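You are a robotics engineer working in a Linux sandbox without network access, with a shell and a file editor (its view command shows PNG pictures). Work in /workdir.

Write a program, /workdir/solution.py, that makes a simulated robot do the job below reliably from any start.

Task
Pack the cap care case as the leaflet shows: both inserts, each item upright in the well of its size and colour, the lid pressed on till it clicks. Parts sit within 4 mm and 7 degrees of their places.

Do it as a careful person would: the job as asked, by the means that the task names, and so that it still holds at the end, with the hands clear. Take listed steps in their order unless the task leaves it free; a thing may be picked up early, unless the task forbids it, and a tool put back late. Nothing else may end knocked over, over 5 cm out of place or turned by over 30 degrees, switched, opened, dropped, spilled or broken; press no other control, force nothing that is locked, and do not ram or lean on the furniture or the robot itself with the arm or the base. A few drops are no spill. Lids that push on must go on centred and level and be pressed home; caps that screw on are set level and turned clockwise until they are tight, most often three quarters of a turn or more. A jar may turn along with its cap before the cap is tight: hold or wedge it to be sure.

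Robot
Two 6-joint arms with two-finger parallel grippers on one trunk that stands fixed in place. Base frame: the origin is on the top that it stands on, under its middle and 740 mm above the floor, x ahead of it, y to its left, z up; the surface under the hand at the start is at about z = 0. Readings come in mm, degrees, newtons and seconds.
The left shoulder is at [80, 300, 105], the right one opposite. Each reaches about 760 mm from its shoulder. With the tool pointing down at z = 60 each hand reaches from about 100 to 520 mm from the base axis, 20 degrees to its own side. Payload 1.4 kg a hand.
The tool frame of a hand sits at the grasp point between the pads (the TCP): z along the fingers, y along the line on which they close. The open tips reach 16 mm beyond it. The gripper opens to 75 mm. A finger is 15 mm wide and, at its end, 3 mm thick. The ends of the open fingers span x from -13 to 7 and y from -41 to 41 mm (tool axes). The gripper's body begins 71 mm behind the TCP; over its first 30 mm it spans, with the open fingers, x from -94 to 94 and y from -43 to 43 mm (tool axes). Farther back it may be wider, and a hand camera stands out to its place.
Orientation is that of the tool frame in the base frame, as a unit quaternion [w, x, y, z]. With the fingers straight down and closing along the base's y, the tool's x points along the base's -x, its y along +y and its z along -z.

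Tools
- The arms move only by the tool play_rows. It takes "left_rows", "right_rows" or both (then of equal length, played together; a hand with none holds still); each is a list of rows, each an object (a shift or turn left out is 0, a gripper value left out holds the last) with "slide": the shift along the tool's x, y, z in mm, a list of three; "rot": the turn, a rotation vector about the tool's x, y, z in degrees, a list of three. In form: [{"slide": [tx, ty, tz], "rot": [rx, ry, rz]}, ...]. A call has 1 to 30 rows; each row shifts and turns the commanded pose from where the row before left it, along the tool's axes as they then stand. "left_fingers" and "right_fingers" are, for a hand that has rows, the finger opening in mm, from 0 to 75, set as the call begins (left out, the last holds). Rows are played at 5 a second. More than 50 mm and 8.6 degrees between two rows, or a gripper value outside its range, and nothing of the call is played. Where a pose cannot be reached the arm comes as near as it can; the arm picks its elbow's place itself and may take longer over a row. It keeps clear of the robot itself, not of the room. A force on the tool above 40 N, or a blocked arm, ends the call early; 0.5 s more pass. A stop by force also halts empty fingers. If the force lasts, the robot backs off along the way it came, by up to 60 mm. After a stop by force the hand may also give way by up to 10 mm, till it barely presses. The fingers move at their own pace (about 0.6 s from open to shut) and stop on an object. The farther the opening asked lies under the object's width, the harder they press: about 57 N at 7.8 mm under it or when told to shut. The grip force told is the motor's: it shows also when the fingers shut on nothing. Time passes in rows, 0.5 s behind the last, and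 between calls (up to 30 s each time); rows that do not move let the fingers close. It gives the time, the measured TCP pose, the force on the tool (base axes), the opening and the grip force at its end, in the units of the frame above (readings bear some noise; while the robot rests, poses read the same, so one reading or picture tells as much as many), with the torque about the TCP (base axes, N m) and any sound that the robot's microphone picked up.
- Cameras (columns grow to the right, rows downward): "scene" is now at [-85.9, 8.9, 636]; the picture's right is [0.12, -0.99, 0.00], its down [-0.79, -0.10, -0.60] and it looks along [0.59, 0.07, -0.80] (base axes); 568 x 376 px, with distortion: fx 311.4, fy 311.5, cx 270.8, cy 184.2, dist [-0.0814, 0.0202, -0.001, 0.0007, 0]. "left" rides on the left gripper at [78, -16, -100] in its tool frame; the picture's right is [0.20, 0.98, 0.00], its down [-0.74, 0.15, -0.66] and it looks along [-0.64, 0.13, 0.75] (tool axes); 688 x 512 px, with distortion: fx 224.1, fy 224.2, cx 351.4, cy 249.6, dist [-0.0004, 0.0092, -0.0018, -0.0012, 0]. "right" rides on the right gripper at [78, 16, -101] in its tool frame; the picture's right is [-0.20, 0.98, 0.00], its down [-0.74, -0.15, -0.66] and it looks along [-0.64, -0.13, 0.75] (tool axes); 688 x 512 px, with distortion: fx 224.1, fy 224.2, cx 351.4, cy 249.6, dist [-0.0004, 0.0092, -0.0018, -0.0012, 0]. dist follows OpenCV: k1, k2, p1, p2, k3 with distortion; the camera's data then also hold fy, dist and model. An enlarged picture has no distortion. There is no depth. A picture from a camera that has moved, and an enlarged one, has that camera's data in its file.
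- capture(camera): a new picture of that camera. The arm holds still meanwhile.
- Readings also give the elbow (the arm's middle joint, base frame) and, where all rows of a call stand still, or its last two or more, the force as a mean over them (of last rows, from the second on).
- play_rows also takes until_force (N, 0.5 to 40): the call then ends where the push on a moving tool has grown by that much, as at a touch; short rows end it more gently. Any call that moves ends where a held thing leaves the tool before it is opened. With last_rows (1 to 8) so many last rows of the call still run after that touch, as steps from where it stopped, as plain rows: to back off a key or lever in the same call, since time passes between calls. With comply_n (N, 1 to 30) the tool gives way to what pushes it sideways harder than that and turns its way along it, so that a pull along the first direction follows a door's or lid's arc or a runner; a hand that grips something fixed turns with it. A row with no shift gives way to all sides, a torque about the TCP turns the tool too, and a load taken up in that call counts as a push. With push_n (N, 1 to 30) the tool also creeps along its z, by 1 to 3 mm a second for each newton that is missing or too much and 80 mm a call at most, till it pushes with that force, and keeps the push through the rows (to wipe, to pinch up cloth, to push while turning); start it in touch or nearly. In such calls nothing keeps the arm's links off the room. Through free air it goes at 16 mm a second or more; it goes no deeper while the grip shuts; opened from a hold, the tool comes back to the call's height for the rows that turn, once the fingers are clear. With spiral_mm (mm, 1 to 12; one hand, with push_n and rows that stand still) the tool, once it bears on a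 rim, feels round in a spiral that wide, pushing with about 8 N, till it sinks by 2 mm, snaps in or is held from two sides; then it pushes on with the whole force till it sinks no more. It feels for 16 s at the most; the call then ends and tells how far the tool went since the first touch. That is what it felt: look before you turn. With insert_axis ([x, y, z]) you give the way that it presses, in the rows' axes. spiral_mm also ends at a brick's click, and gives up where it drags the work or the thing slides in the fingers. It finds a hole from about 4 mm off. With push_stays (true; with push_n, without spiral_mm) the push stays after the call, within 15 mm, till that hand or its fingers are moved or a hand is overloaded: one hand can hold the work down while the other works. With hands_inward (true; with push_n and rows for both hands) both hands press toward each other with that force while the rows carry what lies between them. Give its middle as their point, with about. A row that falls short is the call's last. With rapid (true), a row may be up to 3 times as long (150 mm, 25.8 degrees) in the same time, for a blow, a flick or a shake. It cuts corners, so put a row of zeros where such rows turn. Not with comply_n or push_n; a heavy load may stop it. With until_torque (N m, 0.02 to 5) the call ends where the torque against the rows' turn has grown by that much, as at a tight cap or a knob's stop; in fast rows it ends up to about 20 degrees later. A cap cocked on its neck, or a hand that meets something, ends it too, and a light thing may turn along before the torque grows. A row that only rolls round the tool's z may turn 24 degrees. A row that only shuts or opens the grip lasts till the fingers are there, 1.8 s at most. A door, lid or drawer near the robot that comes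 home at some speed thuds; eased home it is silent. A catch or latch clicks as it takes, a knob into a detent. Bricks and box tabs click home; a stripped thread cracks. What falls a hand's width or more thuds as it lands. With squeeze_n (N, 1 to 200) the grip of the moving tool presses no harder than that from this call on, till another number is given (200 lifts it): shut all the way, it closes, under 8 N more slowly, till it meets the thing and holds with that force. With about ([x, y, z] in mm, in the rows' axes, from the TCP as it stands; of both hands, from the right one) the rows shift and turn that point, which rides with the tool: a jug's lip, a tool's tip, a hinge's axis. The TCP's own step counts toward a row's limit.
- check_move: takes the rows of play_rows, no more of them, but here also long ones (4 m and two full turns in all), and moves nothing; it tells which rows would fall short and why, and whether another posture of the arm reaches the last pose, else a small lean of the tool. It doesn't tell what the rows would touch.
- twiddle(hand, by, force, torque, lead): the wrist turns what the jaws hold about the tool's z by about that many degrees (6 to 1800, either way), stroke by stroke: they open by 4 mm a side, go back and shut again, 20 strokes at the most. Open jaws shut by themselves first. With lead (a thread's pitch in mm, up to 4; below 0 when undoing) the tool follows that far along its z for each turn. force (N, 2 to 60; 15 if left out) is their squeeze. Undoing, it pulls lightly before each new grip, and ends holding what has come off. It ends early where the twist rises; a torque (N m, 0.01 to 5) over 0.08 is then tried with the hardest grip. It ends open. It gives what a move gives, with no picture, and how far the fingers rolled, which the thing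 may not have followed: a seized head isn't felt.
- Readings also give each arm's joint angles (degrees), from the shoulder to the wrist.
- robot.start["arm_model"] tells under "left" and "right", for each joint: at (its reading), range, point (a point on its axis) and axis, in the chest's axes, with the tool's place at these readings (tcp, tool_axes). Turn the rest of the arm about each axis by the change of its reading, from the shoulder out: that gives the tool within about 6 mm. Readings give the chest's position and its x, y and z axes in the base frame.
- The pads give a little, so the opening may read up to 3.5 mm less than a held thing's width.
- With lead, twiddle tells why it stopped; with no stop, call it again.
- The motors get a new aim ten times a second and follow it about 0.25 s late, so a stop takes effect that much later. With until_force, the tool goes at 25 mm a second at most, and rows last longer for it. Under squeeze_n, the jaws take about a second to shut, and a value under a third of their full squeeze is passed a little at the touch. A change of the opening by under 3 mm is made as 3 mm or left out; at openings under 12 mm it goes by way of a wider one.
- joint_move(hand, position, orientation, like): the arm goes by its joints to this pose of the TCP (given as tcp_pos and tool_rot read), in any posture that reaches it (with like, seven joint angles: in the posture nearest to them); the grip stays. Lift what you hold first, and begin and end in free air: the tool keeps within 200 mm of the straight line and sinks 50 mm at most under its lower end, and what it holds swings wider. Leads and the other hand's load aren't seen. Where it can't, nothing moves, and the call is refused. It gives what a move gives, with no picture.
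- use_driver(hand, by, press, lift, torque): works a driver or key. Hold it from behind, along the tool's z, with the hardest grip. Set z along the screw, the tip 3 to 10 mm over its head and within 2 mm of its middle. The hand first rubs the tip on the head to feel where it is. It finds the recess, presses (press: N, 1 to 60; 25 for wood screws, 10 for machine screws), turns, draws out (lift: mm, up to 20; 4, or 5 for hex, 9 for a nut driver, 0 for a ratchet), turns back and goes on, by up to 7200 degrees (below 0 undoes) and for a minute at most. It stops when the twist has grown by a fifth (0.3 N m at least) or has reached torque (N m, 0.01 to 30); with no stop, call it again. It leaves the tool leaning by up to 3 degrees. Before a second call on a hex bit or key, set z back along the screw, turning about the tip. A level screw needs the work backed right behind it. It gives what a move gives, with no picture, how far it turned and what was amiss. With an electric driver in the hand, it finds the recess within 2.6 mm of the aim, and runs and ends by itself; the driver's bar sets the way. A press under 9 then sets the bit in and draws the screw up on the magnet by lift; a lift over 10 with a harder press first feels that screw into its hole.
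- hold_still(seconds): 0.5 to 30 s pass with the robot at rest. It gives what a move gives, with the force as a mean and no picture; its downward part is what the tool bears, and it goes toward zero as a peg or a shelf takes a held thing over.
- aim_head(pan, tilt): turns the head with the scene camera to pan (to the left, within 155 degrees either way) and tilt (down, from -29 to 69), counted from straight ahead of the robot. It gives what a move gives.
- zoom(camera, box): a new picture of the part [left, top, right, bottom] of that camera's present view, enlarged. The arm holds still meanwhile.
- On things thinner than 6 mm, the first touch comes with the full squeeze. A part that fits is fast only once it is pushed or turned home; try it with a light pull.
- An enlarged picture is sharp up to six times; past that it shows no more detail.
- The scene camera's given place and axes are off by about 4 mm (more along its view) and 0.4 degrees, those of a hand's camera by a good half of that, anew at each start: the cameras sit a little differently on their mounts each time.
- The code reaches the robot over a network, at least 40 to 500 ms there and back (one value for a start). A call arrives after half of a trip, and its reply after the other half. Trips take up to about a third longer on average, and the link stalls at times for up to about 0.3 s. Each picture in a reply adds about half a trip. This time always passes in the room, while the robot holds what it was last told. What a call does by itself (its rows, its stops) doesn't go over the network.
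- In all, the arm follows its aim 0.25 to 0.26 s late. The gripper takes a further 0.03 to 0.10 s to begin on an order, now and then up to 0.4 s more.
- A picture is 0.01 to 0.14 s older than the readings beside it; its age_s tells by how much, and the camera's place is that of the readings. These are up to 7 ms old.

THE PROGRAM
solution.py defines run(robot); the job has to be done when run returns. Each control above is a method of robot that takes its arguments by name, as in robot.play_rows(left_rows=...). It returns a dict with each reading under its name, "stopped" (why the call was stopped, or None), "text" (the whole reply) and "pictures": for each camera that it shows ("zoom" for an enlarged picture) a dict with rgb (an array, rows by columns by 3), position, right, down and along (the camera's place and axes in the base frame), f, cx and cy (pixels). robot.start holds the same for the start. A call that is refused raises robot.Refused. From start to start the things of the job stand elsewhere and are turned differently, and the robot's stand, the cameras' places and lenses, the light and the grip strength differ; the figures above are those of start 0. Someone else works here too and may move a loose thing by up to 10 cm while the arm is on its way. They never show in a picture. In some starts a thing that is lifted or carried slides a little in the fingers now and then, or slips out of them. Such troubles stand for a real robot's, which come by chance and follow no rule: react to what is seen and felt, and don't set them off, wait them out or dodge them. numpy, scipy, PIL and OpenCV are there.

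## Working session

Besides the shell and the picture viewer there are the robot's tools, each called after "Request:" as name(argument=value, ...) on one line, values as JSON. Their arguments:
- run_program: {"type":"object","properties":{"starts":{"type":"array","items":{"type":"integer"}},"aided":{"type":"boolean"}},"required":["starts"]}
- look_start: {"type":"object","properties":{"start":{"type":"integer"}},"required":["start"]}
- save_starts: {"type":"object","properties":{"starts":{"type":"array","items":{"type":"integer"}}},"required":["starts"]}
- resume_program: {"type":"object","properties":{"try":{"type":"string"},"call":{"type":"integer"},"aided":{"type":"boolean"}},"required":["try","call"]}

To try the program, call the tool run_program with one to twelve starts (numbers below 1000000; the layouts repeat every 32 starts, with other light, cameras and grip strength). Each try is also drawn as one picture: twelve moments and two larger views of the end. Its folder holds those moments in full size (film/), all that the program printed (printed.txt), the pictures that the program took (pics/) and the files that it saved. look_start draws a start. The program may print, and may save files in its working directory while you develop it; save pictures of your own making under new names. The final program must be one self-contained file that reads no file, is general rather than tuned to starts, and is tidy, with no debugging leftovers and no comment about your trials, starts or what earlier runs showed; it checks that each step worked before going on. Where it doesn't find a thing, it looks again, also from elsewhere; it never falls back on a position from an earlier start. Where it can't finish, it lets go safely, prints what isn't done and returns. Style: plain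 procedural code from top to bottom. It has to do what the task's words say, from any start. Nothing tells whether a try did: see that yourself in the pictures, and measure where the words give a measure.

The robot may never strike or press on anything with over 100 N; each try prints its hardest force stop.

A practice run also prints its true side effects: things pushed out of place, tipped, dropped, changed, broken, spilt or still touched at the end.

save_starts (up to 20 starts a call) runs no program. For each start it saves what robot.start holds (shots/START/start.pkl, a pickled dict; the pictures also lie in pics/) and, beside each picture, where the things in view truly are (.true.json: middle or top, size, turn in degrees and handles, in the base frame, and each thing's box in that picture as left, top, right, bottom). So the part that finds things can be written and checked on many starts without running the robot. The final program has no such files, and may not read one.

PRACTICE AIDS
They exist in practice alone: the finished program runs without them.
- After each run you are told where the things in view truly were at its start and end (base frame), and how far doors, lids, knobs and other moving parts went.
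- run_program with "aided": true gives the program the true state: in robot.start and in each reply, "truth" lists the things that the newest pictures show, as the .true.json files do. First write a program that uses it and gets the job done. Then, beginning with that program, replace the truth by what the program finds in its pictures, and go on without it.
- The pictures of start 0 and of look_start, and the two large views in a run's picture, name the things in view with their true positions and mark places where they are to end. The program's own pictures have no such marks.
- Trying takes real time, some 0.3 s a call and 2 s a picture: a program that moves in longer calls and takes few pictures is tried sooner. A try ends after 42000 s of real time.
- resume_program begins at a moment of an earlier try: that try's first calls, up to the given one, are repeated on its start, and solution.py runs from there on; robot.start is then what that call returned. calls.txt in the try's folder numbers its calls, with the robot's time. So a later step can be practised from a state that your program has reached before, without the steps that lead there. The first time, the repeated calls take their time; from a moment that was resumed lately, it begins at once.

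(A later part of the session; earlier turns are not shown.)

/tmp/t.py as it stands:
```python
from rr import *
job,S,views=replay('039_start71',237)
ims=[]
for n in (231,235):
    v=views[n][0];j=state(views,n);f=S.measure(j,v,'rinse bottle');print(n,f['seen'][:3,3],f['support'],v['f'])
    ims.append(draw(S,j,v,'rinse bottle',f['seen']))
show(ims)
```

```bash
cd /workdir && cat src/80_handle.py src/90_run.py
```

```text
# ---------------------------------------------------------------- picking up and putting down

SQUEEZE, UNSURE = 25.0, 3.0
SLIP = np.diag([3, 3, 3, 4, 4, 4]) ** 2
GIVE = np.diag([3, 3, 3, 0.5, 0.5, 0.5]) ** 2


def work_fingers(job, hand, opening, **options):
    return play(job, hand, [job.aims[hand]], fingers=opening, **options)


def close_look(job, camera, name):
    shape = SHAPES[name]
    return look(job, camera, carry(where(job, name), [shape['middle']])[0], shape['extent'] + 15)


def grade(fit):
    return fit['support'] if fit and fit['share'] > 0.12 else 0.0


def check(job, view, name, *chances, culprit=None):
    """Refine what is believed of a thing, which may have been displaced by one of the chances; false if it isn't seen."""
    best, loose, expected = measure(job, view, name, rounds=4), chances[0], sighting(job, view, name)[0]
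    merit = grade(best)
    for chance in chances:
        fit = measure(job, view, name, chance, 10) if merit < 0.82 else None
        toll = 0.04 + 0.006 * norm(fit['seen'][:3, 3] - expected[:3, 3]) if fit else 1.0
        if grade(fit) - toll > merit:
            best, loose, merit = fit, chance, grade(fit) - toll
    if grade(best) < 0.55:
        return False
    learn(job, view, name, best, loose, culprit or name)
    return True


def forget(job, name):
    """A thing is not where it was believed to be."""
    job.last_seen[name] = where(job, name)
    del job.frames[name], job.parents[name]


def differs(first, second, shift, turn):
    step = step_of(inverse(first) @ second)
    return norm(step[:3]) > shift or norm(step[3:]) > turn


def grip_on(job, leg):
    return inverse(where(job, leg.name)) @ true_tool(job, leg.hand)


def in_fingers(job, leg, doubt):
    """The covariance, in a held thing's axes, of shifts along and turns about the tool's axes."""
    change = adjoint(grip_on(job, leg))
    return change @ np.diag(np.square(doubt)) @ change.T


def slip_of(job, leg):
    """How a thing may slide between the pads; one that hangs by its handle may also swing."""
    lean = abs(grip_on(job, leg)[2, 1])
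    return in_fingers(job, leg, [2.5, 0.3, 2.5, 0.4, 2.5, 0.3] if leg.name in ITEMS else [2.5, 1, 2.5, 2 + 12 * lean, 4, 2])


def check_held(job, view, leg):
    return check(job, view, leg.name, slip_of(job, leg), 7 * slip_of(job, leg))


def holds(job, leg):
    """Whether the fingers still have the thing between them."""
    if 4 < job.openings[leg.hand] < leg.width + 8:
        return True
    forget(job, leg.name)
    return False


def centre_on(job, hand, name):
    """The fingers hold a thing in their middle, and a light one square to their pads."""
    slots = np.r_[np.arange(STATES)[SLOTS[hand]][22:], np.arange(STATES)[SLOTS[name]]]
    trials = job.errors[slots] + 0.01 * np.eye(13, 12, -1)
    held = job.mounts[hand] @ nudge(trials[:, :6]) @ job.frames[name] @ nudge(trials[:, 6:])
    along_pads = np.argsort(np.abs(held[0, 1, :3]))[:2] if SHAPES[name]['b'] else [2]
    offsets = np.c_[carry(held, [inverse(held[0])[2, 3] * UP])[:, 0, 1], np.degrees(held[:, 1, along_pads])]
    offsets = offsets[:, :3 if name in ITEMS else 1]
    slope = np.zeros((offsets.shape[1], STATES))
    slope[:, slots] = (offsets[1:] - offsets[0]).T / 0.01
    insist(job, slope, -offsets[0], np.full(len(slope), 0.45))


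def doubt_at(job, hand, joints, name):
    """How many mm a hand may be off from a thing when it comes to these joint angles."""
    there = SimpleNamespace(**{**vars(job), 'joints': {hand: joints}})
    slope = sighting(there, {'camera': hand}, name)[1][:3]
    return np.trace(slope @ job.cov @ slope.T) ** 0.5


def patrol(job, view, names):
    """Forget any of the named things that a view, and then a closer one, fails to show where it should be."""
    for name in names:
        fit = measure(job, view, name) if in_sight(job, view, name) else None
        if fit and fit['share'] > 0.5 and fit['quality'] < 0.4 and job.alarms.count(name) < 2:
            if not check(job, close_look(job, 'scene', name), name, doubt_of(where(job, name), 2, 2)):
                job.alarms.append(name)
                forget(job, name)


def undisturbed(job, name):
    """Whether the loose things between a thing and the case still stand where they stood."""
    loose = [other for other in NEEDED if other in job.frames and not job.parents[other] and other not in (name, *job.parents.values())]
    patrol(job, look(job, 'scene', 0.7 * where(job, name)[:3, 3] + 0.3 * where(job, 'care case')[:3, 3], 300), loose)
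    return not job.last_seen


def take(job, leg):
    """Pick a thing up; false if that didn't go as planned."""
    hand, name = leg.hand, leg.name
    frame = where(job, name)

    def tool_for(share):
        return backed_off(name, where(job, name) @ leg.grip, share)

    def still_there():
        if not check(job, close_look(job, hand, name), name, doubt_of(frame, 5, 5)):
            forget(job, name)
        return name in job.frames and not differs(frame, where(job, name), 7, 8)

    if not (travel(job, hand, joints_for(job, hand, tool_for(1)), 22, fingers=leg.width + GAPE) and undisturbed(job, name)):
        return False
    if doubt_at(job, hand, joints_for(job, hand, tool_for(1)), name) > UNSURE:
        check(job, close_look(job, hand, name), name, doubt_of(frame, 2, 2))
    if not (travel(job, hand, joints_for(job, hand, tool_for(1)), fingers=leg.width + GAPE) and still_there()):
        return False
    if differs(tool_for(1), true_tool(job, hand), 3, 3):
        glide(job, hand, tool_for(1), 5)
    if not (glide(job, hand, tool_for(0.45), 6) and still_there()):
        return False
    tool = lifted(tool_for(0), -6 * abs(leg.grip[2, 1]) - 1.5 * (lean_of(frame) > 60))
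    for tolerance in (3.5, 4.5, 6):
        if differs(tool, true_tool(job, hand), tolerance, 3):
            glide(job, hand, tool, 6)
    if differs(tool, true_tool(job, hand), 8, 5) or not (work_fingers(job, hand, 0, squeeze_n=200 if name in LARGE else SQUEEZE) and holds(job, leg)):
        work_fingers(job, hand, leg.width + GAPE)
        glide(job, hand, backed_off(name, true_tool(job, hand)), 8)
        return False
    tool = true_tool(job, hand)
    loosen(job, name, in_fingers(job, leg, [1.2, 2.5, 0.8, 2, 1, 2.5]))
    hand_over(job, name, hand)
    centre_on(job, hand, name)
    glide(job, hand, [lifted(tool, leg.lift - 10), aloft(job, hand, name, tool, grip_on(job, leg), leg.lift)], 6)
    return holds(job, leg) and check_held(job, close_look(job, hand, name), leg) and not differs(leg.grip, grip_on(job, leg), 5, 6)


def put(job, leg):
    """Carry the held thing to the end of its leg and let it go there; false if that didn't go as planned."""
    hand, name, shape = leg.hand, leg.name, SHAPES[leg.name]
    rim = {'care case': CASE_TOP - leg.target[2, 3], None: 3}.get(leg.parent, INSERT_TOP)

    def target():
        return where(job, leg.parent) @ leg.target

    def tool_for(height):
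        return lifted(target(), height) @ grip_on(job, leg)

    def miss():
        return step_of(pose(-target()[:3, 3]) @ where(job, name) @ pose(rot=target()[:3, :3].T))

    def aim(both):
        """See the thing and what it is to go into from the hand, and from the head too if need be."""
        unseen = {name, leg.parent} - {None}
        for camera in (hand, 'scene'):
            if camera == hand or unseen or both:
                view = look(job, camera, (target()[:3, 3] + where(job, name)[:3, 3]) / 2 + 25 * UP, shape['extent'] + 35)
                if not holds(job, leg):
                    return False
                if name not in unseen and name != 'case lid':
                    check(job, view, name, GIVE, culprit=hand)
                if name in unseen and check_held(job, view, leg):
                    unseen.discard(name)
                if leg.parent and check(job, view, leg.parent, doubt_of(where(job, leg.parent), 3, 1.5)):
                    unseen.discard(leg.parent)
        if leg.parent in unseen and leg.parent not in job.parents.values():
            forget(job, leg.parent)
        return not unseen and not differs(grip, grip_on(job, leg), 5, 6)

    def sink(height):
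        """Lower the thing to this height over its place; false if something bears it or turns it aside."""
        for _ in range(2):
            glide(job, hand, tool_for(height), 2.5)
            if miss()[2] < height + 2.7:
                return norm(miss()[:2]) < 4
        return False

    grip, wary = grip_on(job, leg), name in BAYS or not leg.parent
    for berth in (22, 0):
        above = joints_for(job, hand, aloft(job, hand, name, tool_for(0), grip_on(job, leg), leg.rise))
        if not berth or doubt_at(job, hand, above, leg.parent or 'care case') > UNSURE:
            arrived = travel(job, hand, above, berth)
            if not (holds(job, leg) and arrived and aim(wary)):
                return False
    glide(job, hand, tool_for(rim + 5), 4)
    for attempt in range(4):
        for count, tolerance in enumerate(np.linspace(0.8, 1.3, 5) if leg.parent else [4]):
            if not aim(name in BAYS or count == 0 and (wary or attempt > 0)):
                glide(job, hand, lifted(true_tool(job, hand), 15), 5)
                return False
            if norm(miss()[:2]) + np.radians(abs(miss()[5])) * shape['b'] / 2 < tolerance and miss()[2] > rim:
                break
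            glide(job, hand, [tool_for(rim + 10), tool_for(rim + 5)], 3)
        if not leg.parent or sink(rim - 6) and sink(rim - 11):
            for _ in range(2):
                if miss()[2] > 1.5:
                    glide(job, hand, tool_for(-1.5), 3, until_force=15)
            if miss()[2] < (4 + attempt if leg.parent == 'care case' else 8):
                break
        glide(job, hand, [tool_for(rim + 15), tool_for(rim + 7)], 3)
        loosen(job, name, slip_of(job, leg) / 2)
    else:
        return False
    believe(job, name, target(), doubt_of(target(), *((0.7, 1) if leg.parent else (3, 2))), leg.parent)
    work_fingers(job, hand, leg.width + (RELEASE if leg.parent else GAPE))
    glide(job, hand, backed_off(name, true_tool(job, hand)), 8)
    if not check(job, close_look(job, hand, name), name, SLIP):
        forget(job, name)
        return False
    return True


def press_lid(job):
    """Press on the middle of the lid's handle with shut fingers, harder step by step; true if it clicked."""
    hand = min(HANDS, key=lambda hand: abs(norm(where(job, 'case lid')[:2, 3] - arm_base(hand)[:2]) - 300))

    def tool_for(height):
        top = carry(where(job, 'case lid'), [SHAPES['case lid']['height'] * UP])[0]
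        toward = top - arm_base(hand)
        turn = grip_turn(np.degrees(np.arctan2(toward[1], toward[0])), 11)
        return pose(top + height * UP - turn @ [7, 0, 16], turn)

    if not (travel(job, hand, joints_for(job, hand, tool_for(25))) and work_fingers(job, hand, 0, squeeze_n=200)):
        return False
    if not check(job, close_look(job, hand, 'case lid'), 'case lid', doubt_of(where(job, 'case lid'), 2, 1)):
        return False
    glide(job, hand, [tool_for(12), tool_for(-2)], 3)
    since_click = 0
    for _ in range(25):
        pressed = play(job, hand, [lifted(job.aims[hand], -depth) for depth in (2.5, 5, 5, 5)])
        since_click += job.clicked
        if not pressed or since_click > 2 or job.clicked and job.reply[hand + '_ft_force'][2] > 32:
            break
    for _ in range(12):
        if true_tool(job, hand)[2, 3] < tool_for(12)[2, 3]:
            play(job, hand, [lifted(job.aims[hand], height) for height in (7, 14, 20)])
    return job.clicked


# ---------------------------------------------------------------- the job

STEPS = [['balm jar', 'paste jar', 'wax jar'], ['proofer bottle', 'rinse bottle', 'wash bottle'],
         ['stain soap', 'felt brush', 'sweatband tape', 'suede eraser', 'lint refill'], PENS]


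def in_place(job, name):
    parent, local = place_of(name)
    if job.parents.get(name) != parent:
        return False
    seen, period = inverse(where(job, parent) @ local) @ where(job, name), SHAPES[name]['period']
    return norm(seen[:3, 3]) < 3 and lean_of(seen) < 5 and (not period or abs(wrap(yaw_of(seen), period)) < 5)


def home_already(job, name, last):
    """Whether the head sees a thing, last known near its place, in that place; if so, it is believed to be there."""
    parent, local = place_of(name)
    if last is None or name == parent or parent not in job.frames:
        return False
    frame = where(job, parent) @ local
    if norm(frame[:2, 3] - last[:2, 3]) > 40:
        return False
    believe(job, name, frame, doubt_of(frame, 0.7, 1), parent)
    fit = measure(job, close_look(job, 'scene', name), name)
    if fit and fit['share'] > 0.2 and fit['quality'] > SURE:
        return True
    del job.frames[name], job.parents[name]
    return False


def search(job, name):
    """Find a thing that is not where it was believed to be: near there, else anywhere, then with each arm out of the way."""
    last = job.last_seen.pop(name, None)
    park(job, *HANDS)
    if home_already(job, name, last):
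        return True
    for hand in ('near', 'far', *HANDS):
        if hand == 'near' and last is not None:
            centres = [carry(last, [SHAPES[name]['middle']])[0] * [1, 1, 0]]
            views = [look(job, 'scene', centres[0], 150 + SHAPES[name]['extent'])]
        elif hand == 'far' or hand in HANDS and travel(job, hand, ASIDE):
            views = sweep(job, (66, 22, -22, -66) if hand == 'far' else np.multiply((-85, -55, -20), HANDS[hand]).tolist())
            centres = [view['pose'][:3, 3] - view['pose'][:3, 2] * view['pose'][2, 3] / view['pose'][2, 2] for view in views]
        else:
            continue
        sights = find(job, views, name)
        if max([sight[0] for sight in sights], default=0) < CERTAIN:
            options = [option for view, centre in zip(views, centres) for option in rummage(job, view, name, centre, 250)]
            sights += [try_pose(job, view, name, frame, rest) for _, frame, view, rest in options]
        adopt(job, name, sights, SURE)
        if name in job.frames:
            break
    if name == 'care case' and name in job.frames and last is not None and where(job, name)[:3, 0] @ last[:3, 0] < 0:
        turn_round(job, name)
    return name in job.frames


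def let_go(job):
    """Set down what a hand still holds: in a free place if it can be, else straight below."""
    for name in [name for name in job.frames if job.parents[name] in HANDS]:
        for _ in range(3):
            leg = job.parents.get(name) in HANDS and plan(job, name, onward=False)
            if leg and not put(job, leg):
                job.mishaps.append((leg.hand, leg.end))
        hand = job.parents.get(name)
        if hand in HANDS:
            height = carry(where(job, name), body_balls(name)[:, :3])[:, 2].min()
            glide(job, hand, lifted(true_tool(job, hand), -height), 4, until_force=10)
            work_fingers(job, hand, job.openings[hand] + GAPE)
            hand_over(job, name, None)
            glide(job, hand, backed_off(name, true_tool(job, hand)), 8)
            forget(job, name)


def pack(job, name):
    """Bring one thing to its place, whatever happens on the way; the hands end empty."""
    job.mishaps, doubted = [], False
    for _ in range(14):
        for lost in list(job.last_seen):
            search(job, lost)
            job.mishaps = []
        if not all(needed in job.frames or search(job, needed) for needed in ('care case', place_of(name)[0], name)):
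            break
        if in_place(job, name):
            job.packed.append(name)
            return True
        leg, held = plan(job, name), job.parents[name] in HANDS
        if leg is None:
            if held or doubted:
                break
            forget(job, name)
            doubted = True
        elif not held and not take(job, leg):
            job.mishaps += [(leg.hand, leg.start)] * (job.parents.get(name) != leg.hand)
        elif not put(job, leg):
            job.mishaps.append((leg.hand, leg.end))
    let_go(job)
    return False


def pack_step(job, names):
    """Pack the things of one step of the leaflet; one that fails gets another turn after the others."""
    for name in names * 2:
        if name not in job.packed:
            pack(job, name)
    return all(name in job.packed for name in names)


def inspect(job):
    """Look over the wells once more. An item that doesn't show there, but somewhere else, is packed anew."""
    park(job, *HANDS)
    patrol(job, close_look(job, 'scene', 'care case'), ITEMS)
    strays = [name for name in list(job.last_seen) if search(job, name) and not in_place(job, name)]
    job.packed = [name for name in job.packed if name not in strays]
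    return pack_step(job, strays)


def close_case(job):
    """Set the lid on and press it till it clicks; without a click it is sought afresh."""
    job.clicked = False
    for _ in range(3):
        if pack(job, 'case lid') and press_lid(job):
            return True
        if 'case lid' in job.frames:
            forget(job, 'case lid')
    return False


def run(robot):
    job, closed = new_job(robot), False
    try:
        if survey(job) or survey(job):
            inserts = sorted(BAYS, key=lambda name: -(where(job, 'care case') @ place_of(name)[1])[1, 3])
            closed = all(pack_step(job, names) for names in [inserts, *STEPS]) and inspect(job) and close_case(job)
    except robot.Refused as refusal:
        print('The robot refused a call:', refusal)
        let_go(job)
    park(job, *HANDS)
    if closed:
        print('The case is packed and its lid has clicked home.')
    else:
        print('Not done:', ', '.join([name for name in [*BAYS, *ITEMS] if name not in job.packed] + ['closing the lid']))
```

View /workdir/pics/m.png

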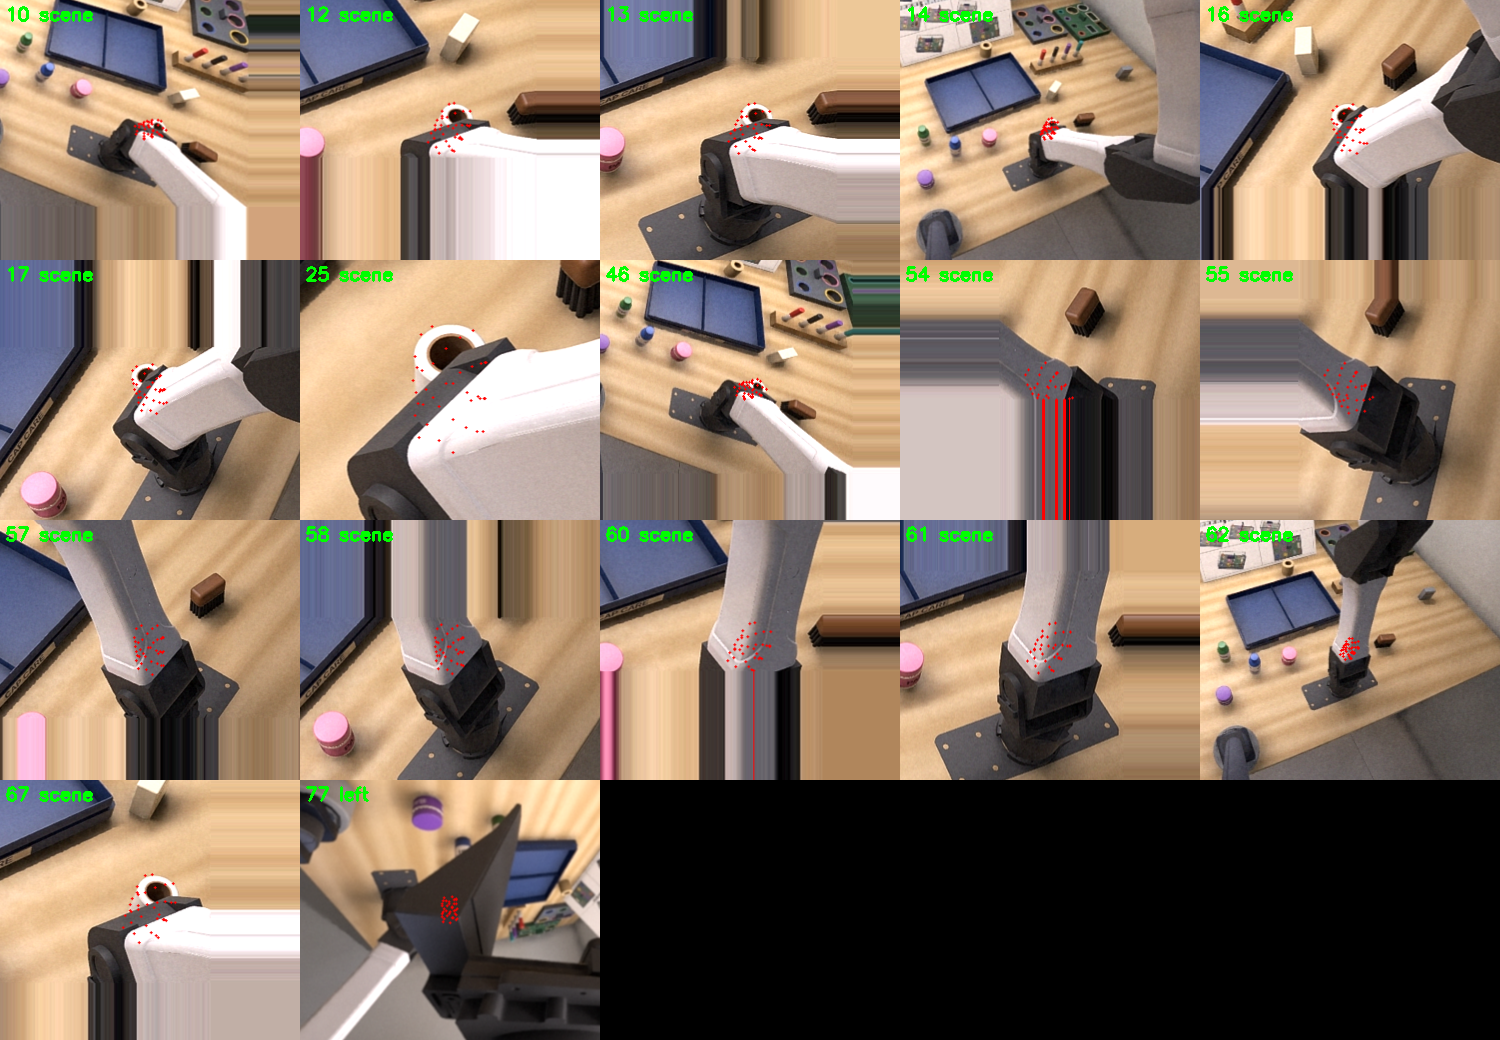

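```bash
cd /workdir && cat rr.py spy.py e19.py ns.sh h8.py; cat t.py; ls runs | tail -30
```

```text
"""replay a logged dev run offline up to a call: job,G,views = replay(rundir, n)"""
import pickle,glob,os,json,re,sys,time,cv2,numpy as np
from types import SimpleNamespace
np.set_printoptions(precision=1,suppress=True,linewidth=170)
class End(Exception): pass
def picfile(f):
    j=json.load(open(f[:-4]+'.json'));j['rgb']=cv2.imread(f)[...,::-1].copy();return j
class Player:
    class Refused(Exception): pass
    def __init__(s,d,n0,stop):
        s.log=pickle.load(open(d+'/log.pkl','rb'));s.start=s.log[0][2];s.n=n0;s.stop=stop;s.truth={}
        files=sorted([f for f in glob.glob(d+'/pics/*.png') if not os.path.basename(f).startswith('000')],key=lambda f:int(os.path.basename(f).split('_')[0]))
        s.files=dict(zip([i for i,l in enumerate(s.log) if l[0] in('zoom','capture')],files))
        for l in s.log[:n0+1]: s.truth.update({t['name']:t for t in l[2].get('truth',[])})
    def __getattr__(s,k):
        def f(**kw):
            if s.n>=s.stop or s.n+1>=len(s.log): raise End()
            if s.log[s.n+1][0]!=k: print('DIVERGED at',s.n+1,k,s.log[s.n+1][0]);raise End()
            s.n+=1;r=dict(s.log[s.n][2]);s.truth.update({t['name']:t for t in r.get('truth',[])})
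            if k in('zoom','capture'): r['pictures']={'zoom' if k=='zoom' else kw['camera']:picfile(s.files[s.n])}
            return r
        return f
def module(d=None):
    src=open(d+'/solution.py' if d else '/workdir/sol.py').read().split('\nimport pickle,time')[0]
    G={'__name__':'m'};exec(compile(src,'own' if d else '/workdir/sol.py','exec'),G);return G
def replay(d,stop,own=True,hook=None):
    d=d if '/' in d else '/workdir/runs/'+d
    G=module(d if own else None)
    snaps=[n for n in (int(re.findall(r'snap(\d+)',f)[0]) for f in glob.glob(d+'/snap*.pkl')) if n<stop]
    n0=max(snaps,default=0);p=Player(d,n0,stop)
    job=G['new_job'](p)
    if n0:
        vars(job).update(pickle.load(open(f'{d}/snap{n0}.pkl','rb'))[0]);G['survey']=lambda job:True
    views={};vo=G['view_of']
    def view_of(job,*a):
        v=vo(job,*a);views[p.n]=(v,{k:(x.copy() if hasattr(x,'copy') else x) for k,x in vars(job).items() if k!='robot'},dict(p.truth));return v
    G['view_of']=view_of;G['new_job']=lambda r:job
    if hook: hook(G,job)
    try: G['run'](p)
    except End: pass
    return job,SimpleNamespace(**G),views
def state(views,n): return SimpleNamespace(robot=None,**{k:(x.copy() if hasattr(x,'copy') else x) for k,x in views[n][1].items()})
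def draw(S,job,view,name,seen,img=None,col=(255,0,0),k=1):
    img=cv2.resize(view['rgb'],None,fx=k,fy=k,interpolation=cv2.INTER_CUBIC) if img is None else img
    m=S.features(view,S.SHAPES[name],seen,S.blockers_of(job,view,name,seen))
    for p in m['places']: cv2.circle(img,tuple(np.int32(((p+.5)*k-.5)*16)),14,col,-1,cv2.LINE_AA,4)
    return img
def show(ims,cols=2,size=None):
    h=max(i.shape[0] for i in ims);w=max(i.shape[1] for i in ims)
    ims=[np.pad(i,((0,h-i.shape[0]),(0,w-i.shape[1]),(0,0))) for i in ims]+[np.zeros((h,w,3),np.uint8)]*(-len(ims)%cols)
    im=np.vstack([np.hstack(ims[i:i+cols]) for i in range(0,len(ims),cols)])
    if size: im=cv2.resize(im,None,fx=size/im.shape[1],fy=size/im.shape[1],interpolation=cv2.INTER_AREA)
    cv2.imwrite('/workdir/pics/m.png',im[...,::-1])


import pickle,time,traceback,os,glob
np.set_printoptions(precision=1,suppress=True,linewidth=170)
class Spy:
    """dev only: logs every call"""
    def __init__(s,robot,n=0): s.r=robot;s.n=n;s.start=robot.start;s.Refused=robot.Refused;s.log=[('start',{},robot.start)];s.truth={t['name']:t for t in robot.start.get('truth',[])};s.job=None
    def __getattr__(s,k):
        def f(**kw):
            s.n+=1
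            r=getattr(s.r,k)(**kw);s.log.append((k,kw,{a:b for a,b in r.items() if a!='pictures' or KEEP}))
            for t in r.get('truth',[]):
                o=s.truth.get(t['name']);j=s.job
                if o and j and norm(np.subtract(o['centre'],t['centre']))>2.5 and t['name']!=getattr(j,'now',None):
                    note(j,'MOVED',t['name'],o['centre'],o['yaw'],'->',t['centre'],t['yaw'],'tilt',t['tilt'])
                s.truth[t['name']]=t
            if s.job and r.get('stopped'): note(s.job,'STOP',r['stopped'][:110])
            if s.job:
                for l in r.get('text','').split('\n'):
                    if any(w in l for w in ('sound','would','short','click','thud','left the','heard')) and l!=r.get('stopped'): note(s.job,'TEXT',l[:160])
            return r
        return f
KEEP=False
_new_job=new_job
def tpose(t): return standing(t['centre'][0],t['centre'][1],t['yaw'],t['foot_top_z'][0])
def jobstate(job): return {k:v for k,v in vars(job).items() if k!='robot'}
def snap(job):
    st=jobstate(job);st['reply']={k:v for k,v in st['reply'].items() if k!='pictures'}
    pickle.dump((st,job.robot.truth),open(f'snap{job.robot.n}.pkl','wb'));note(job,'snap')
def begin(robot):
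    """fresh job, or the one saved at the call that this run resumes from"""
    if robot.start.get('time_s',1)==0:
        job=_new_job(Spy(robot));job.robot.job=job
        return job,False
    d,n=open('/workdir/resume.txt').read().split()
    st,T=pickle.load(open(f'/workdir/runs/{d}/snap{n}.pkl','rb'))
    spy=Spy(robot,int(n));spy.truth.update(T)
    job=SimpleNamespace(robot=spy,**{**jobstate(_new_job(spy)),**st}) if 'pictures' in robot.start and len(robot.start['pictures'])==3 else SimpleNamespace(robot=spy,**{'mishaps':[],'alarms':[],'clicked':False,'last_seen':{},**st})
    spy.job=job
    return job,True
def finish(job):
    pickle.dump(job.robot.log,open('log.pkl','wb'));pickle.dump((jobstate(job),job.robot.truth),open('job.pkl','wb'))
def note(job,*a):
    with open('notes.txt','a') as f: print(f'[{job.robot.n}]',*a,file=f)
def tru(job,n):
    t=job.robot.truth.get(n);return t and (t['centre'],t['yaw'],t['tilt'])
def tiltof(G): return float(np.degrees(np.arctan2(-G[2,0],-G[2,2])))
_check,_plan,_take,_put,_glide,_pack,_forget,_travel,_centre_on,_measure=check,plan,take,put,glide,pack,forget,travel,centre_on,measure
FITS=[]
def measure(job,view,name,*a,**k):
    f=_measure(job,view,name,*a,**k);FITS.append(f);return f
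def check(job,view,name,*a,**k):
    FITS.clear();b=where(job,name);c=camera_of(job,view)[0];st={k:(v.copy() if hasattr(v,'copy') else v) for k,v in jobstate(job).items()}
    r=_check(job,view,name,*a,**k)
    note(job,'  check' if r else '  CHECK FAILED',view['camera'],name,' '.join(f"{grade(f):.2f}/{f['share']:.1f}" if f else '-' for f in FITS),step_of(inverse(b)@where(job,name)),f"cam {norm(carry(camera_of(job,view)[0]@inverse(c),[b[:3,3]])[0]-b[:3,3]):.1f}")
    if not r or max(map(grade,FITS))<.6:
        st.pop('lenses');st.pop('reply')
        pickle.dump((st,{k:v for k,v in view.items() if k not in('tones','smooth')},name,a,job.robot.truth.get(name)),open(f'weak{job.robot.n}_{name[:4]}.pkl','wb'))
    return r
def plan(job,name,*a,**k):
    t=time.process_time();leg=_plan(job,name,*a,**k)
    if leg: note(job,'PLAN',name,leg.hand,'held' if leg.start is None else '',f'tilt {tiltof(leg.grip):.0f} lean {np.degrees(np.arcsin(leg.grip[2,1])):.0f} w {leg.width:.0f} cost {leg.cost:.1f}',leg.parent,leg.target[:3,3],f'{time.process_time()-t:.0f}s',tru(job,name),where(job,name)[:3,3])
    else: note(job,'NO PLAN',name,tru(job,name),where(job,name)[:3,3])
    return leg
def take(job,leg):
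    job.leg=None;r=_take(job,leg);note(job,'take' if r else 'TAKE FAILED',job.openings[leg.hand],tru(job,leg.name),step_of(inverse(leg.grip)@grip_on(job,leg)) if leg.name in job.frames else '');return r
def put(job,leg):
    job.leg=leg;r=_put(job,leg);job.leg=None;note(job,'put' if r else 'PUT FAILED',tru(job,leg.name),where(job,leg.name)[:3,3] if leg.name in job.frames else '');return r
def glide(job,hand,tools,*a,**k):
    leg=getattr(job,'leg',None);m=lambda:step_of(inverse(where(job,leg.parent)@leg.target)@where(job,leg.name))
    on=leg and job.parents.get(leg.name)==hand
    if on: b=m();want=step_of(inverse(where(job,leg.parent)@leg.target)@np.reshape(tools,(-1,4,4))[-1]@inverse(grip_on(job,leg)))[2]
    r=_glide(job,hand,tools,*a,**k)
    if on: note(job,f'  glide to {want:.0f}',b,'->',m(),job.reply[hand+'_ft_force'])
    else: note(job,'  glide err',step_of(inverse(np.reshape(tools,(-1,4,4))[-1])@true_tool(job,hand)))
    return r
def travel(job,hand,goal,*a,**k):
    r=_travel(job,hand,goal,*a,**k)
    if not r: note(job,'TRAVEL FAILED',hand,goal,job.joints[hand])
    return r
_doubt_at=doubt_at
def doubt_at(job,*a):
    r=_doubt_at(job,*a);note(job,f"  doubt {r:.1f}");return r
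def forget(job,name): note(job,'FORGET',name,tru(job,name));_forget(job,name)
def pack(job,name):
    job.now=name;r=_pack(job,name);job.now=None;note(job,'PACKED' if r else 'NOT PACKED',name,tru(job,name));snap(job);return r
_search=search
def search(job,name):
    t=time.process_time();r=_search(job,name);f=where(job,name) if r else None
    note(job,'SEARCH',name,f'{time.process_time()-t:.0f}s',tru(job,name),r and (carry(f,[SHAPES[name]['middle']])[0],round(float(lean_of(f)))));return r

_home=home_already
def home_already(job,name,last):
    FITS.clear();r=_home(job,name,last)
    if FITS: note(job,'NOTE home_already',name,r,[f and (round(f['quality'],2),round(f['share'],2)) for f in FITS])
    return r
_patrol=patrol
def patrol(job,view,names):
    if names is ITEMS:
        note(job,'inspect',[(n[:5],)+((round(float(f['quality']),2),round(f['share'],1)) if f else ()) for n in names for f in [_measure(job,view,n)]])
    _patrol(job,view,names)
_let_go=let_go
def let_go(job): note(job,'NOTE let_go',[n for n in job.frames if job.parents[n] in HANDS]);_let_go(job)

_run,_survey=run,survey
def run(robot):
    global new_job,survey
    job,res=begin(robot)
    new_job=lambda r: job
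    def survey(job):
        if res: return True
        r=_survey(job);print('missing',[n for n in NEEDED if n not in job.frames]);snap(job);return r
    try: _run(robot)
    finally: print(job.robot.n);finish(job)
#!/bin/bash
# ns.sh run [starts]: only what went wrong, and relays
r=$1;shift
for d in $( [ $# = 0 ] && ls -d runs/${r}_start* || for s in "$@"; do echo runs/${r}_start$s; done); do echo "== $d"; grep -E 'FAILED|MOVED|STOP|TEXT|NO PLAN|NOT PACKED|FORGET|SEARCH|NOTE|PLAN.* cost [0-9.]+ None|PLAN.* cost ([4-9]|[0-9][0-9])\.|PLAN.*held' $d/notes.txt | grep -v 'heard: snap' | sed -E 's/\.0([],) ])/\1/g; s/ +/ /g; s/None//g; s/\[0\. 0\. 0\. 0\. 0\. 0\.\] cam 0\.0//' | cut -c1-${W:-140} | head -${H:-30}; done
from rp import *
ORDER=[n for n in ITEMS if n!='lint refill' and n not in PENS]+['lint refill']+PENS+['case lid']
def tiltof(G): return float(np.degrees(np.arctan2(-G[2,0],-G[2,2])))
def sim(s,verbose=False):
    job,T=loadjob(rundir(s,'01[567]'));out=[];t0=time.time();job.mishaps=[]
    job.walls[0][3,3]=-740;job.walls[1][1,3]-=10*(s in(43,45))
    if s==52: believe(job,"lint refill",standing(349,-680),np.eye(6))
    for n in sorted(BAYS,key=lambda n:-(where(job,'care case')@place_of(n)[1])[1,3])+ORDER:
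        for hop in range(4):
            t=time.time();leg=plan(job,n);p,l=place_of(n)
            if leg is None:
                g=grips_of(n)
                ok=[[int((station(job,h,n,g,f,gp).costs<NEVER).sum()) for h in HANDS] for f,gp,ls in ((where(job,n),GAPE,LEANS if n in LARGE else (0,)),(where(job,p)@l,RELEASE,(0,)))]
                out.append(f'FAIL {n} {ok} at {where(job,n)[:2,3].round()} {yaw_of(where(job,n)):.0f}');believe(job,n,where(job,p)@l,np.eye(6),p);break
            lean=abs(np.degrees(np.arcsin(leg.grip[2,1])))
            done=leg.parent==p and norm(leg.target[:3,3]-l[:3,3])<1 and (n not in BAYS or abs(yaw_of(leg.target))<1)
            if verbose: print(n,leg.hand,'tilt',round(tiltof(leg.grip)),'lean',round(lean),'w',leg.width,'cost',round(leg.cost,1),leg.parent,leg.lift,leg.rise,round(time.time()-t,1))
            elif not done or leg.cost>5 or lean>1: out.append(f'{n[:5]}:{"" if done else "R" if leg.parent is None else "B"}{leg.hand[0]} t{tiltof(leg.grip):.0f}{f" L{lean:.0f}" if lean>1 else ""} c{leg.cost:.1f}')
            believe(job,n,where(job,leg.parent)@leg.target,np.eye(6),leg.parent)
            if done: break
        job.packed.append(n)
    print(s,s%32,f'{time.time()-t0:.0f}s',' | '.join(out),flush=True)
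if __name__=='__main__':
    for s in sys.argv[1:]: sim(int(s),len(sys.argv)==2)
from rr import *
S=SimpleNamespace(**module())
job,_,views=replay('039_start89',30)
st,T=pickle.load(open(sorted(glob.glob('runs/037_start89/snap*.pkl'),key=os.path.getmtime)[0],'rb'))
j=SimpleNamespace(**st);F=S.where(j,'lint refill');print(F[:3,3])
job,_,views=replay('039_start89',int(re.findall(r'\[(\d+)\] snap',open('runs/039_start89/notes.txt').read())[0]))
ims=[]
for n,(v,s,t) in views.items():
    jj=state(views,n);p,ok=S.shown(jj,v,S.carry(F,[[0,0,30]]))
    if ok[0]:
        im=np.uint8(np.clip(v['rgb']*1.4,0,255))
        for q in S.shown(jj,v,S.carry(F,S.body_balls('lint refill')[:,:3]))[0][::3]: cv2.circle(im,tuple(np.int32(q)),1,(255,0,0),-1)
        im=cv2.getRectSubPix(im,(300,260),tuple(map(float,p[0])));cv2.putText(im,f"{n} {v['camera']}",(5,20),0,.6,(0,255,0),2);ims.append(im)
show(ims,5)
033_start84
034_start64
034_start69
034_start70
034_start71
034_start76
034_start82
035_start65
035_start67
035_start71
035_start82
036_start43
037_start66
037_start71
037_start74
037_start75
037_start76
037_start77
037_start89
037_start94
038_start32
038_start43
039_start100
039_start101
039_start102
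039_start71
039_start74
039_start89
039_start94
039_start96
```

```bash
cd /workdir && ./build.sh spy.py e19.py && H=40 W=200 ./ns.sh 039 71 && cat rp.py mp.py | head -60; cat e20.py | head -60
```

```text
== runs/039_start71
[62] CHECK FAILED right care case 0.00/0.1 0.00/0.1 
[66] CHECK FAILED right care case 0.00/0.1 0.00/0.1 
[70] CHECK FAILED right care case 0.00/0 0.00/0 
[74] CHECK FAILED right care case 0.00/0 0.00/0 
[78] CHECK FAILED right care case 0.00/0 0.00/0 
[82] CHECK FAILED right care case 0.00/0.1 0.00/0.1 
[233] PUT FAILED ([236, 259, 68], 142, 1) [233.1 257.1 33.9]
[233] PLAN rinse bottle left held tilt 7 lean 0 w 30 cost 0 grey insert [-42.1 0. -0. ] 0s ([236, 259, 68], 142, 1) [233.1 257.1 33.9]
[278] PUT FAILED ([237, 258, 55], 126, 1) [234.8 257.3 20.9]
[278] PLAN rinse bottle left held tilt 7 lean 0 w 30 cost 0 grey insert [-42.1 -0. -0. ] 0s ([237, 258, 55], 126, 1) [234.8 257.3 20.9]
[321] PUT FAILED ([237, 256, 55], 111, 1) [234.6 255.7 20.7]
[321] PLAN rinse bottle left held tilt 7 lean 0 w 30 cost 0.1 grey insert [-42.1 0. -0. ] 0s ([237, 256, 55], 111, 1) [234.6 255.7 20.7]
[323] PUT FAILED ([239, 258, 71], 155, 1) [238.9 257.6 32.1]
[323] PLAN rinse bottle left held tilt 7 lean 0 w 30 cost 0.1 grey insert [-42.1 0. -0. ] 0s ([239, 258, 71], 155, 1) [238.9 257.6 32.1]
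[407] PLAN sweatband tape left tilt -38 lean 0 w 40 cost 6.7 green insert [ 0.3 61.1 0. ] 3s ([-9, -231, 21], 159, 0) [ -8.9 -229.8 -0. ]
[409] TEXT left hand out of reach, approached as far as the arm can: row 2 (row 2: the arm would meet the robot's body; short by 6 mm and 2 degrees)
[409] TRAVEL FAILED left [112.9 56.6 39.7 74.8 129.3 -99.9] [107.7 34. 63.8 71.1 104.7 -97.1]
[409] TAKE FAILED 56.5 ([-9, -231, 21], 159, 0) [ 21.5 -64.9 -67.6 -3.5 -23.7 -8.4]
[409] PLAN sweatband tape left tilt -38 lean 0 w 40 cost 9.4 green insert [ 0.3 61.1 0. ] 3s ([-9, -231, 21], 159, 0) [ -8.9 -229.8 -0. ]
[410] TEXT left hand out of reach, approached as far as the arm can: row 1 (row 1: the arm would meet the robot's body; short by 6 mm and 1 degrees)
[410] TRAVEL FAILED left [112.9 56.7 39.7 74.8 129.4 -99.8] [107.9 34.3 63.3 71.1 105. -97. ]
[410] TAKE FAILED 56.5 ([-9, -231, 21], 159, 0) [ 21.6 -63.2 -67.5 -3.6 -23.4 -8.4]
[410] PLAN sweatband tape left tilt -38 lean 0 w 40 cost 11.9 green insert [ 0.3 61.1 0. ] 3s ([-9, -231, 21], 159, 0) [ -8.9 -229.8 -0. ]
[411] TEXT left hand out of reach, approached as far as the arm can: row 1 (row 1: the arm would meet the robot's body; short by 5 mm and 2 degrees)
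[411] TRAVEL FAILED left [112.9 56.7 39.7 74.8 129.4 -99.8] [107.9 34.4 63.3 71.1 105. -97. ]
[411] TAKE FAILED 56.5 ([-9, -231, 21], 159, 0) [ 21.6 -63.1 -67.5 -3.6 -23.4 -8.4]
[411] PLAN sweatband tape left tilt 50 lean 0 w 40 cost 11.5  [ 50. 620. 0.] 5s ([-9, -231, 21], 159, 0) [ -8.9 -229.8 -0. ]
[412] TEXT left hand out of reach, approached as far as the arm can: row 5 (row 5: the arm would meet the robot's body; short by 2 mm and 6 degrees)
[412] TRAVEL FAILED left [105.7 32.8 78.1 26.7 124.9 33.5] [107.8 34.6 64.6 66.6 107.2 -83.6]
[412] TAKE FAILED 56.5 ([-9, -231, 21], 159, 0) [-19.5 45. -77.5 33.7 18.9 126.4]
[412] PLAN sweatband tape left tilt -38 lean 0 w 40 cost 14.4 green insert [ 0.3 61.1 0. ] 3s ([-9, -231, 21], 159, 0) [ -8.9 -229.8 -0. ]
[413] TEXT left hand out of reach, approached as far as the arm can: row 1 (row 1: the arm would meet the robot's body; short by 4 mm and 2 degrees)
[413] TRAVEL FAILED left [112.9 56.7 39.7 74.8 129.4 -99.8] [107.8 34.6 64.6 66.5 107.2 -83.6]
[413] TAKE FAILED 56.5 ([-9, -231, 21], 159, 0) [ 24.1 -62.3 -60.1 -3.4 -21.4 -23. ]
[413] PLAN sweatband tape left tilt 50 lean 0 w 40 cost 14  [ 50. 620. 0.] 5s ([-9, -231, 21], 159, 0) [ -8.9 -229.8 -0. ]
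[414] TEXT left hand out of reach, approached as far as the arm can: row 1 (row 1: the arm would meet the robot's body; short by 5 mm and 2 degrees)
[414] TRAVEL FAILED left [105.7 32.8 78.1 26.7 124.9 33.5] [107.8 34.6 64.6 66.5 107.2 -83.6]
[414] TAKE FAILED 56.5 ([-9, -231, 21], 159, 0) [-19.4 45. -77.4 33.7 18.9 126.4]
[414] PLAN sweatband tape left tilt -38 lean 0 w 40 cost 16.9 green insert [ 0.3 61.1 0. ] 3s ([-9, -231, 21], 159, 0) [ -8.9 -229.8 -0. ]
[415] TEXT left hand out of reach, approached as far as the arm can: row 1 (row 1: the arm would meet the robot's body; short by 4 mm and 2 degrees)
from dv2 import *
import os
def rundir(s,run=None): return sorted(glob.glob(f'/workdir/runs/{run or "*"}_start{s}'))[-1]
class Replay:
    def __init__(s,d): s.log=pickle.load(open(d+'/log.pkl','rb'));s.start=s.log[0][2];s.i=1;s.Refused=Exception
    def __getattr__(s,k):
        def f(**kw):
            assert s.log[s.i][0]==k,(s.i,k,s.log[s.i][0]);s.i+=1;return s.log[s.i-1][2]
        return f
def loadjob(d):
    st,T=pickle.load(open(d+'/job.pkl','rb'));return SimpleNamespace(robot=None,**st),T

import json
class Replay2(Replay):
    """replays a logged run, with the pictures from its pics folder"""
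    def __init__(s,d):
        Replay.__init__(s,d);s.files=[f for f in sorted(glob.glob(d+'/pics/*.png')) if not os.path.basename(f).startswith('000')];s.k=0;s.n=0
    def __getattr__(s,k):
        def f(**kw):
            if s.i>=len(s.log) or s.log[s.i][0]!=k: raise StopIteration((s.i,k))
            r=dict(s.log[s.i][2]);s.i+=1;s.n+=1
            if k in('zoom','capture'):
                r['pictures']={'zoom' if k=='zoom' else kw['camera']:picfile(s.files[s.k])};s.k+=1
            return r
        return f
def picfile(f):
    j=json.load(open(f[:-4]+'.json'));j['rgb']=cv2.imread(f)[...,::-1].copy();return j
from rp import *
def draw(job,k=0.42,extra=(),title=''):
    W,H=int(1650*k),int(800*k);im=np.full((H,W,3),235,np.uint8)
    P=lambda p:np.int32(np.round(np.c_[(780-p[:,1])*k,(760-p[:,0])*k]))
    g=table_grid(10).reshape(-1,3)
    for p in P(g[(job.bare<-0.5).ravel()]): cv2.circle(im,tuple(map(int,p)),1,(200,200,200),-1)
    for n in job.frames:
        sh=SHAPES[n];a,b=sh['a'],sh['b']
        pts=contour(a,0,3)[0] if b==0 else np.array([[a,b,0],[-a,b,0],[-a,-b,0],[a,-b,0]],float)
        if n=='leaflet': pts=np.array([[-23.5,-110,0],[125,-110,0],[125,310,0],[-23.5,310,0]],float)
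        col=COLOURS[ITEMS[n][5]] if n in ITEMS else COLOURS[sh['patch'][3]] if sh['patch'] else (150,100,50)
        f=where(job,n)
        cv2.polylines(im,[P(carry(f,pts))],True,(0,0,0),1)
        if n not in('case lid','leaflet'): cv2.fillPoly(im,[P(carry(f,pts))],col)
        if n in LARGE[:4]: cv2.polylines(im,[P(carry(f,[[0,0,0],[0,-b,0]]))],False,(255,0,0),1)
    for h in HANDS: cv2.circle(im,tuple(map(int,P(arm_base(h)[None])[0])),int(40*k),(0,0,0),-1)
    for pts in extra: cv2.polylines(im,[P(pts)],True,(255,0,255),1)
    cv2.polylines(im,[P(np.array([[0,job.walls[1][1,3],0],[-job.walls[0][3,3],job.walls[1][1,3],0],[-job.walls[0][3,3],800,0]]))],False,(0,0,0),2)
    cv2.putText(im,title,(5,H-8),0,.6,(0,0,0),1)
    return im
if __name__=='__main__':
    cv2.imwrite('pics/m.png',tiles([draw(loadjob(rundir(int(s),'01[567]'))[0],title=f'{s} ({int(s)%32})') for s in sys.argv[1:]],2)[...,::-1])


def run(robot):
    job,res=begin(robot);out=[];rnd=np.random.default_rng(int(abs(robot.start['right_tcp_pos'][1])*10))
    try:
        for hand in HANDS:
            joints = job.joints[hand]
            follow(job, hand, [np.array([joints[0], -10, 72, 80, 90, joints[5]]), np.array([0, -25, 80, 70, 90, 0]), PARK])
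        for hand in HANDS:
          for kind,q1 in [('own',a) for a in (-100,-45,0,45,90,130)]+[('stand',100),('other',95)]:
            j0=np.array([q1,-5,85,70,90,0.]);op=float(rnd.choice([28,40,54]))
            follow(job,hand,[j0],fingers=op);balls=hand_balls(hand,op);n=0
            for it in range(6000):
                if n>=(30 if kind=='own' else 45): break
                R=grip_turn(rnd.uniform(-180,180),rnd.uniform(-40,50));z=rnd.uniform(28,120)
                if kind=='own':
                    az=HANDS[hand]*(q1+rnd.uniform(-25,25));d=spin(2,az)[:,0];c=arm_base(hand)*[1,1,0]
                elif kind=='stand': d=spin(2,-HANDS[hand]*rnd.uniform(-10,100))[:,0];c=np.zeros(3)
                else: d=spin(2,-HANDS[hand]*rnd.uniform(10,150))[:,0];c=arm_base(other_hand(hand))*[1,1,0]
                rs=np.arange(260,20,-1.);T=pose(c+np.outer(rs,d)+z*UP,R);J=joints_of(hand,T);F=links(hand,J)
                pts=carry(F[-1],balls[:,:3])
                if (pts[0,:,2]-balls[:,3]).min()<0: continue
                g=np.minimum(body_gap(hand,F,balls),gaps_of(pts,balls[:,3],[bounded(p) for p in STAND])-8)
                if g.min()>-8 or g[0]<32: continue
                a,b=np.argmax(g<32),np.argmax(g<-8)
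                if b-a<20 or b-a>75 or slack(J[a:b+1]).min()<1 or workable(hand,J[a:b+1]).min()<-5: continue
                up=joints_of(hand,lifted(T[a],60)+pose(30*d)-np.eye(4))
                if slack(up)<0: continue
                js=np.vstack([np.linspace(joints_of(hand,job.aims[hand]),up,11),J[np.linspace(a,b,20).round().astype(int)]]);P=tool_of(hand,js);P[0]=job.aims[hand]
                if body_gap(hand,links(hand,js[:11]),balls).min()<25: continue
                rows=[dict(slide=s[:3].tolist(),rot=s[3:].tolist()) for s in step_of(inverse(P[:-1])@P[1:])]
                try: rep=robot.check_move(**{hand+'_rows':rows})
                except robot.Refused as e: print(e);continue
                out.append((hand,kind,op,js,rep['text'],job.joints[other_hand(hand)].copy()));n+=1
          follow(job,hand,[np.array([0, -25, 80, 70, 90, 0]),PARK])
    finally: pickle.dump(out,open('chk.pkl','wb'));print(len(out))
```

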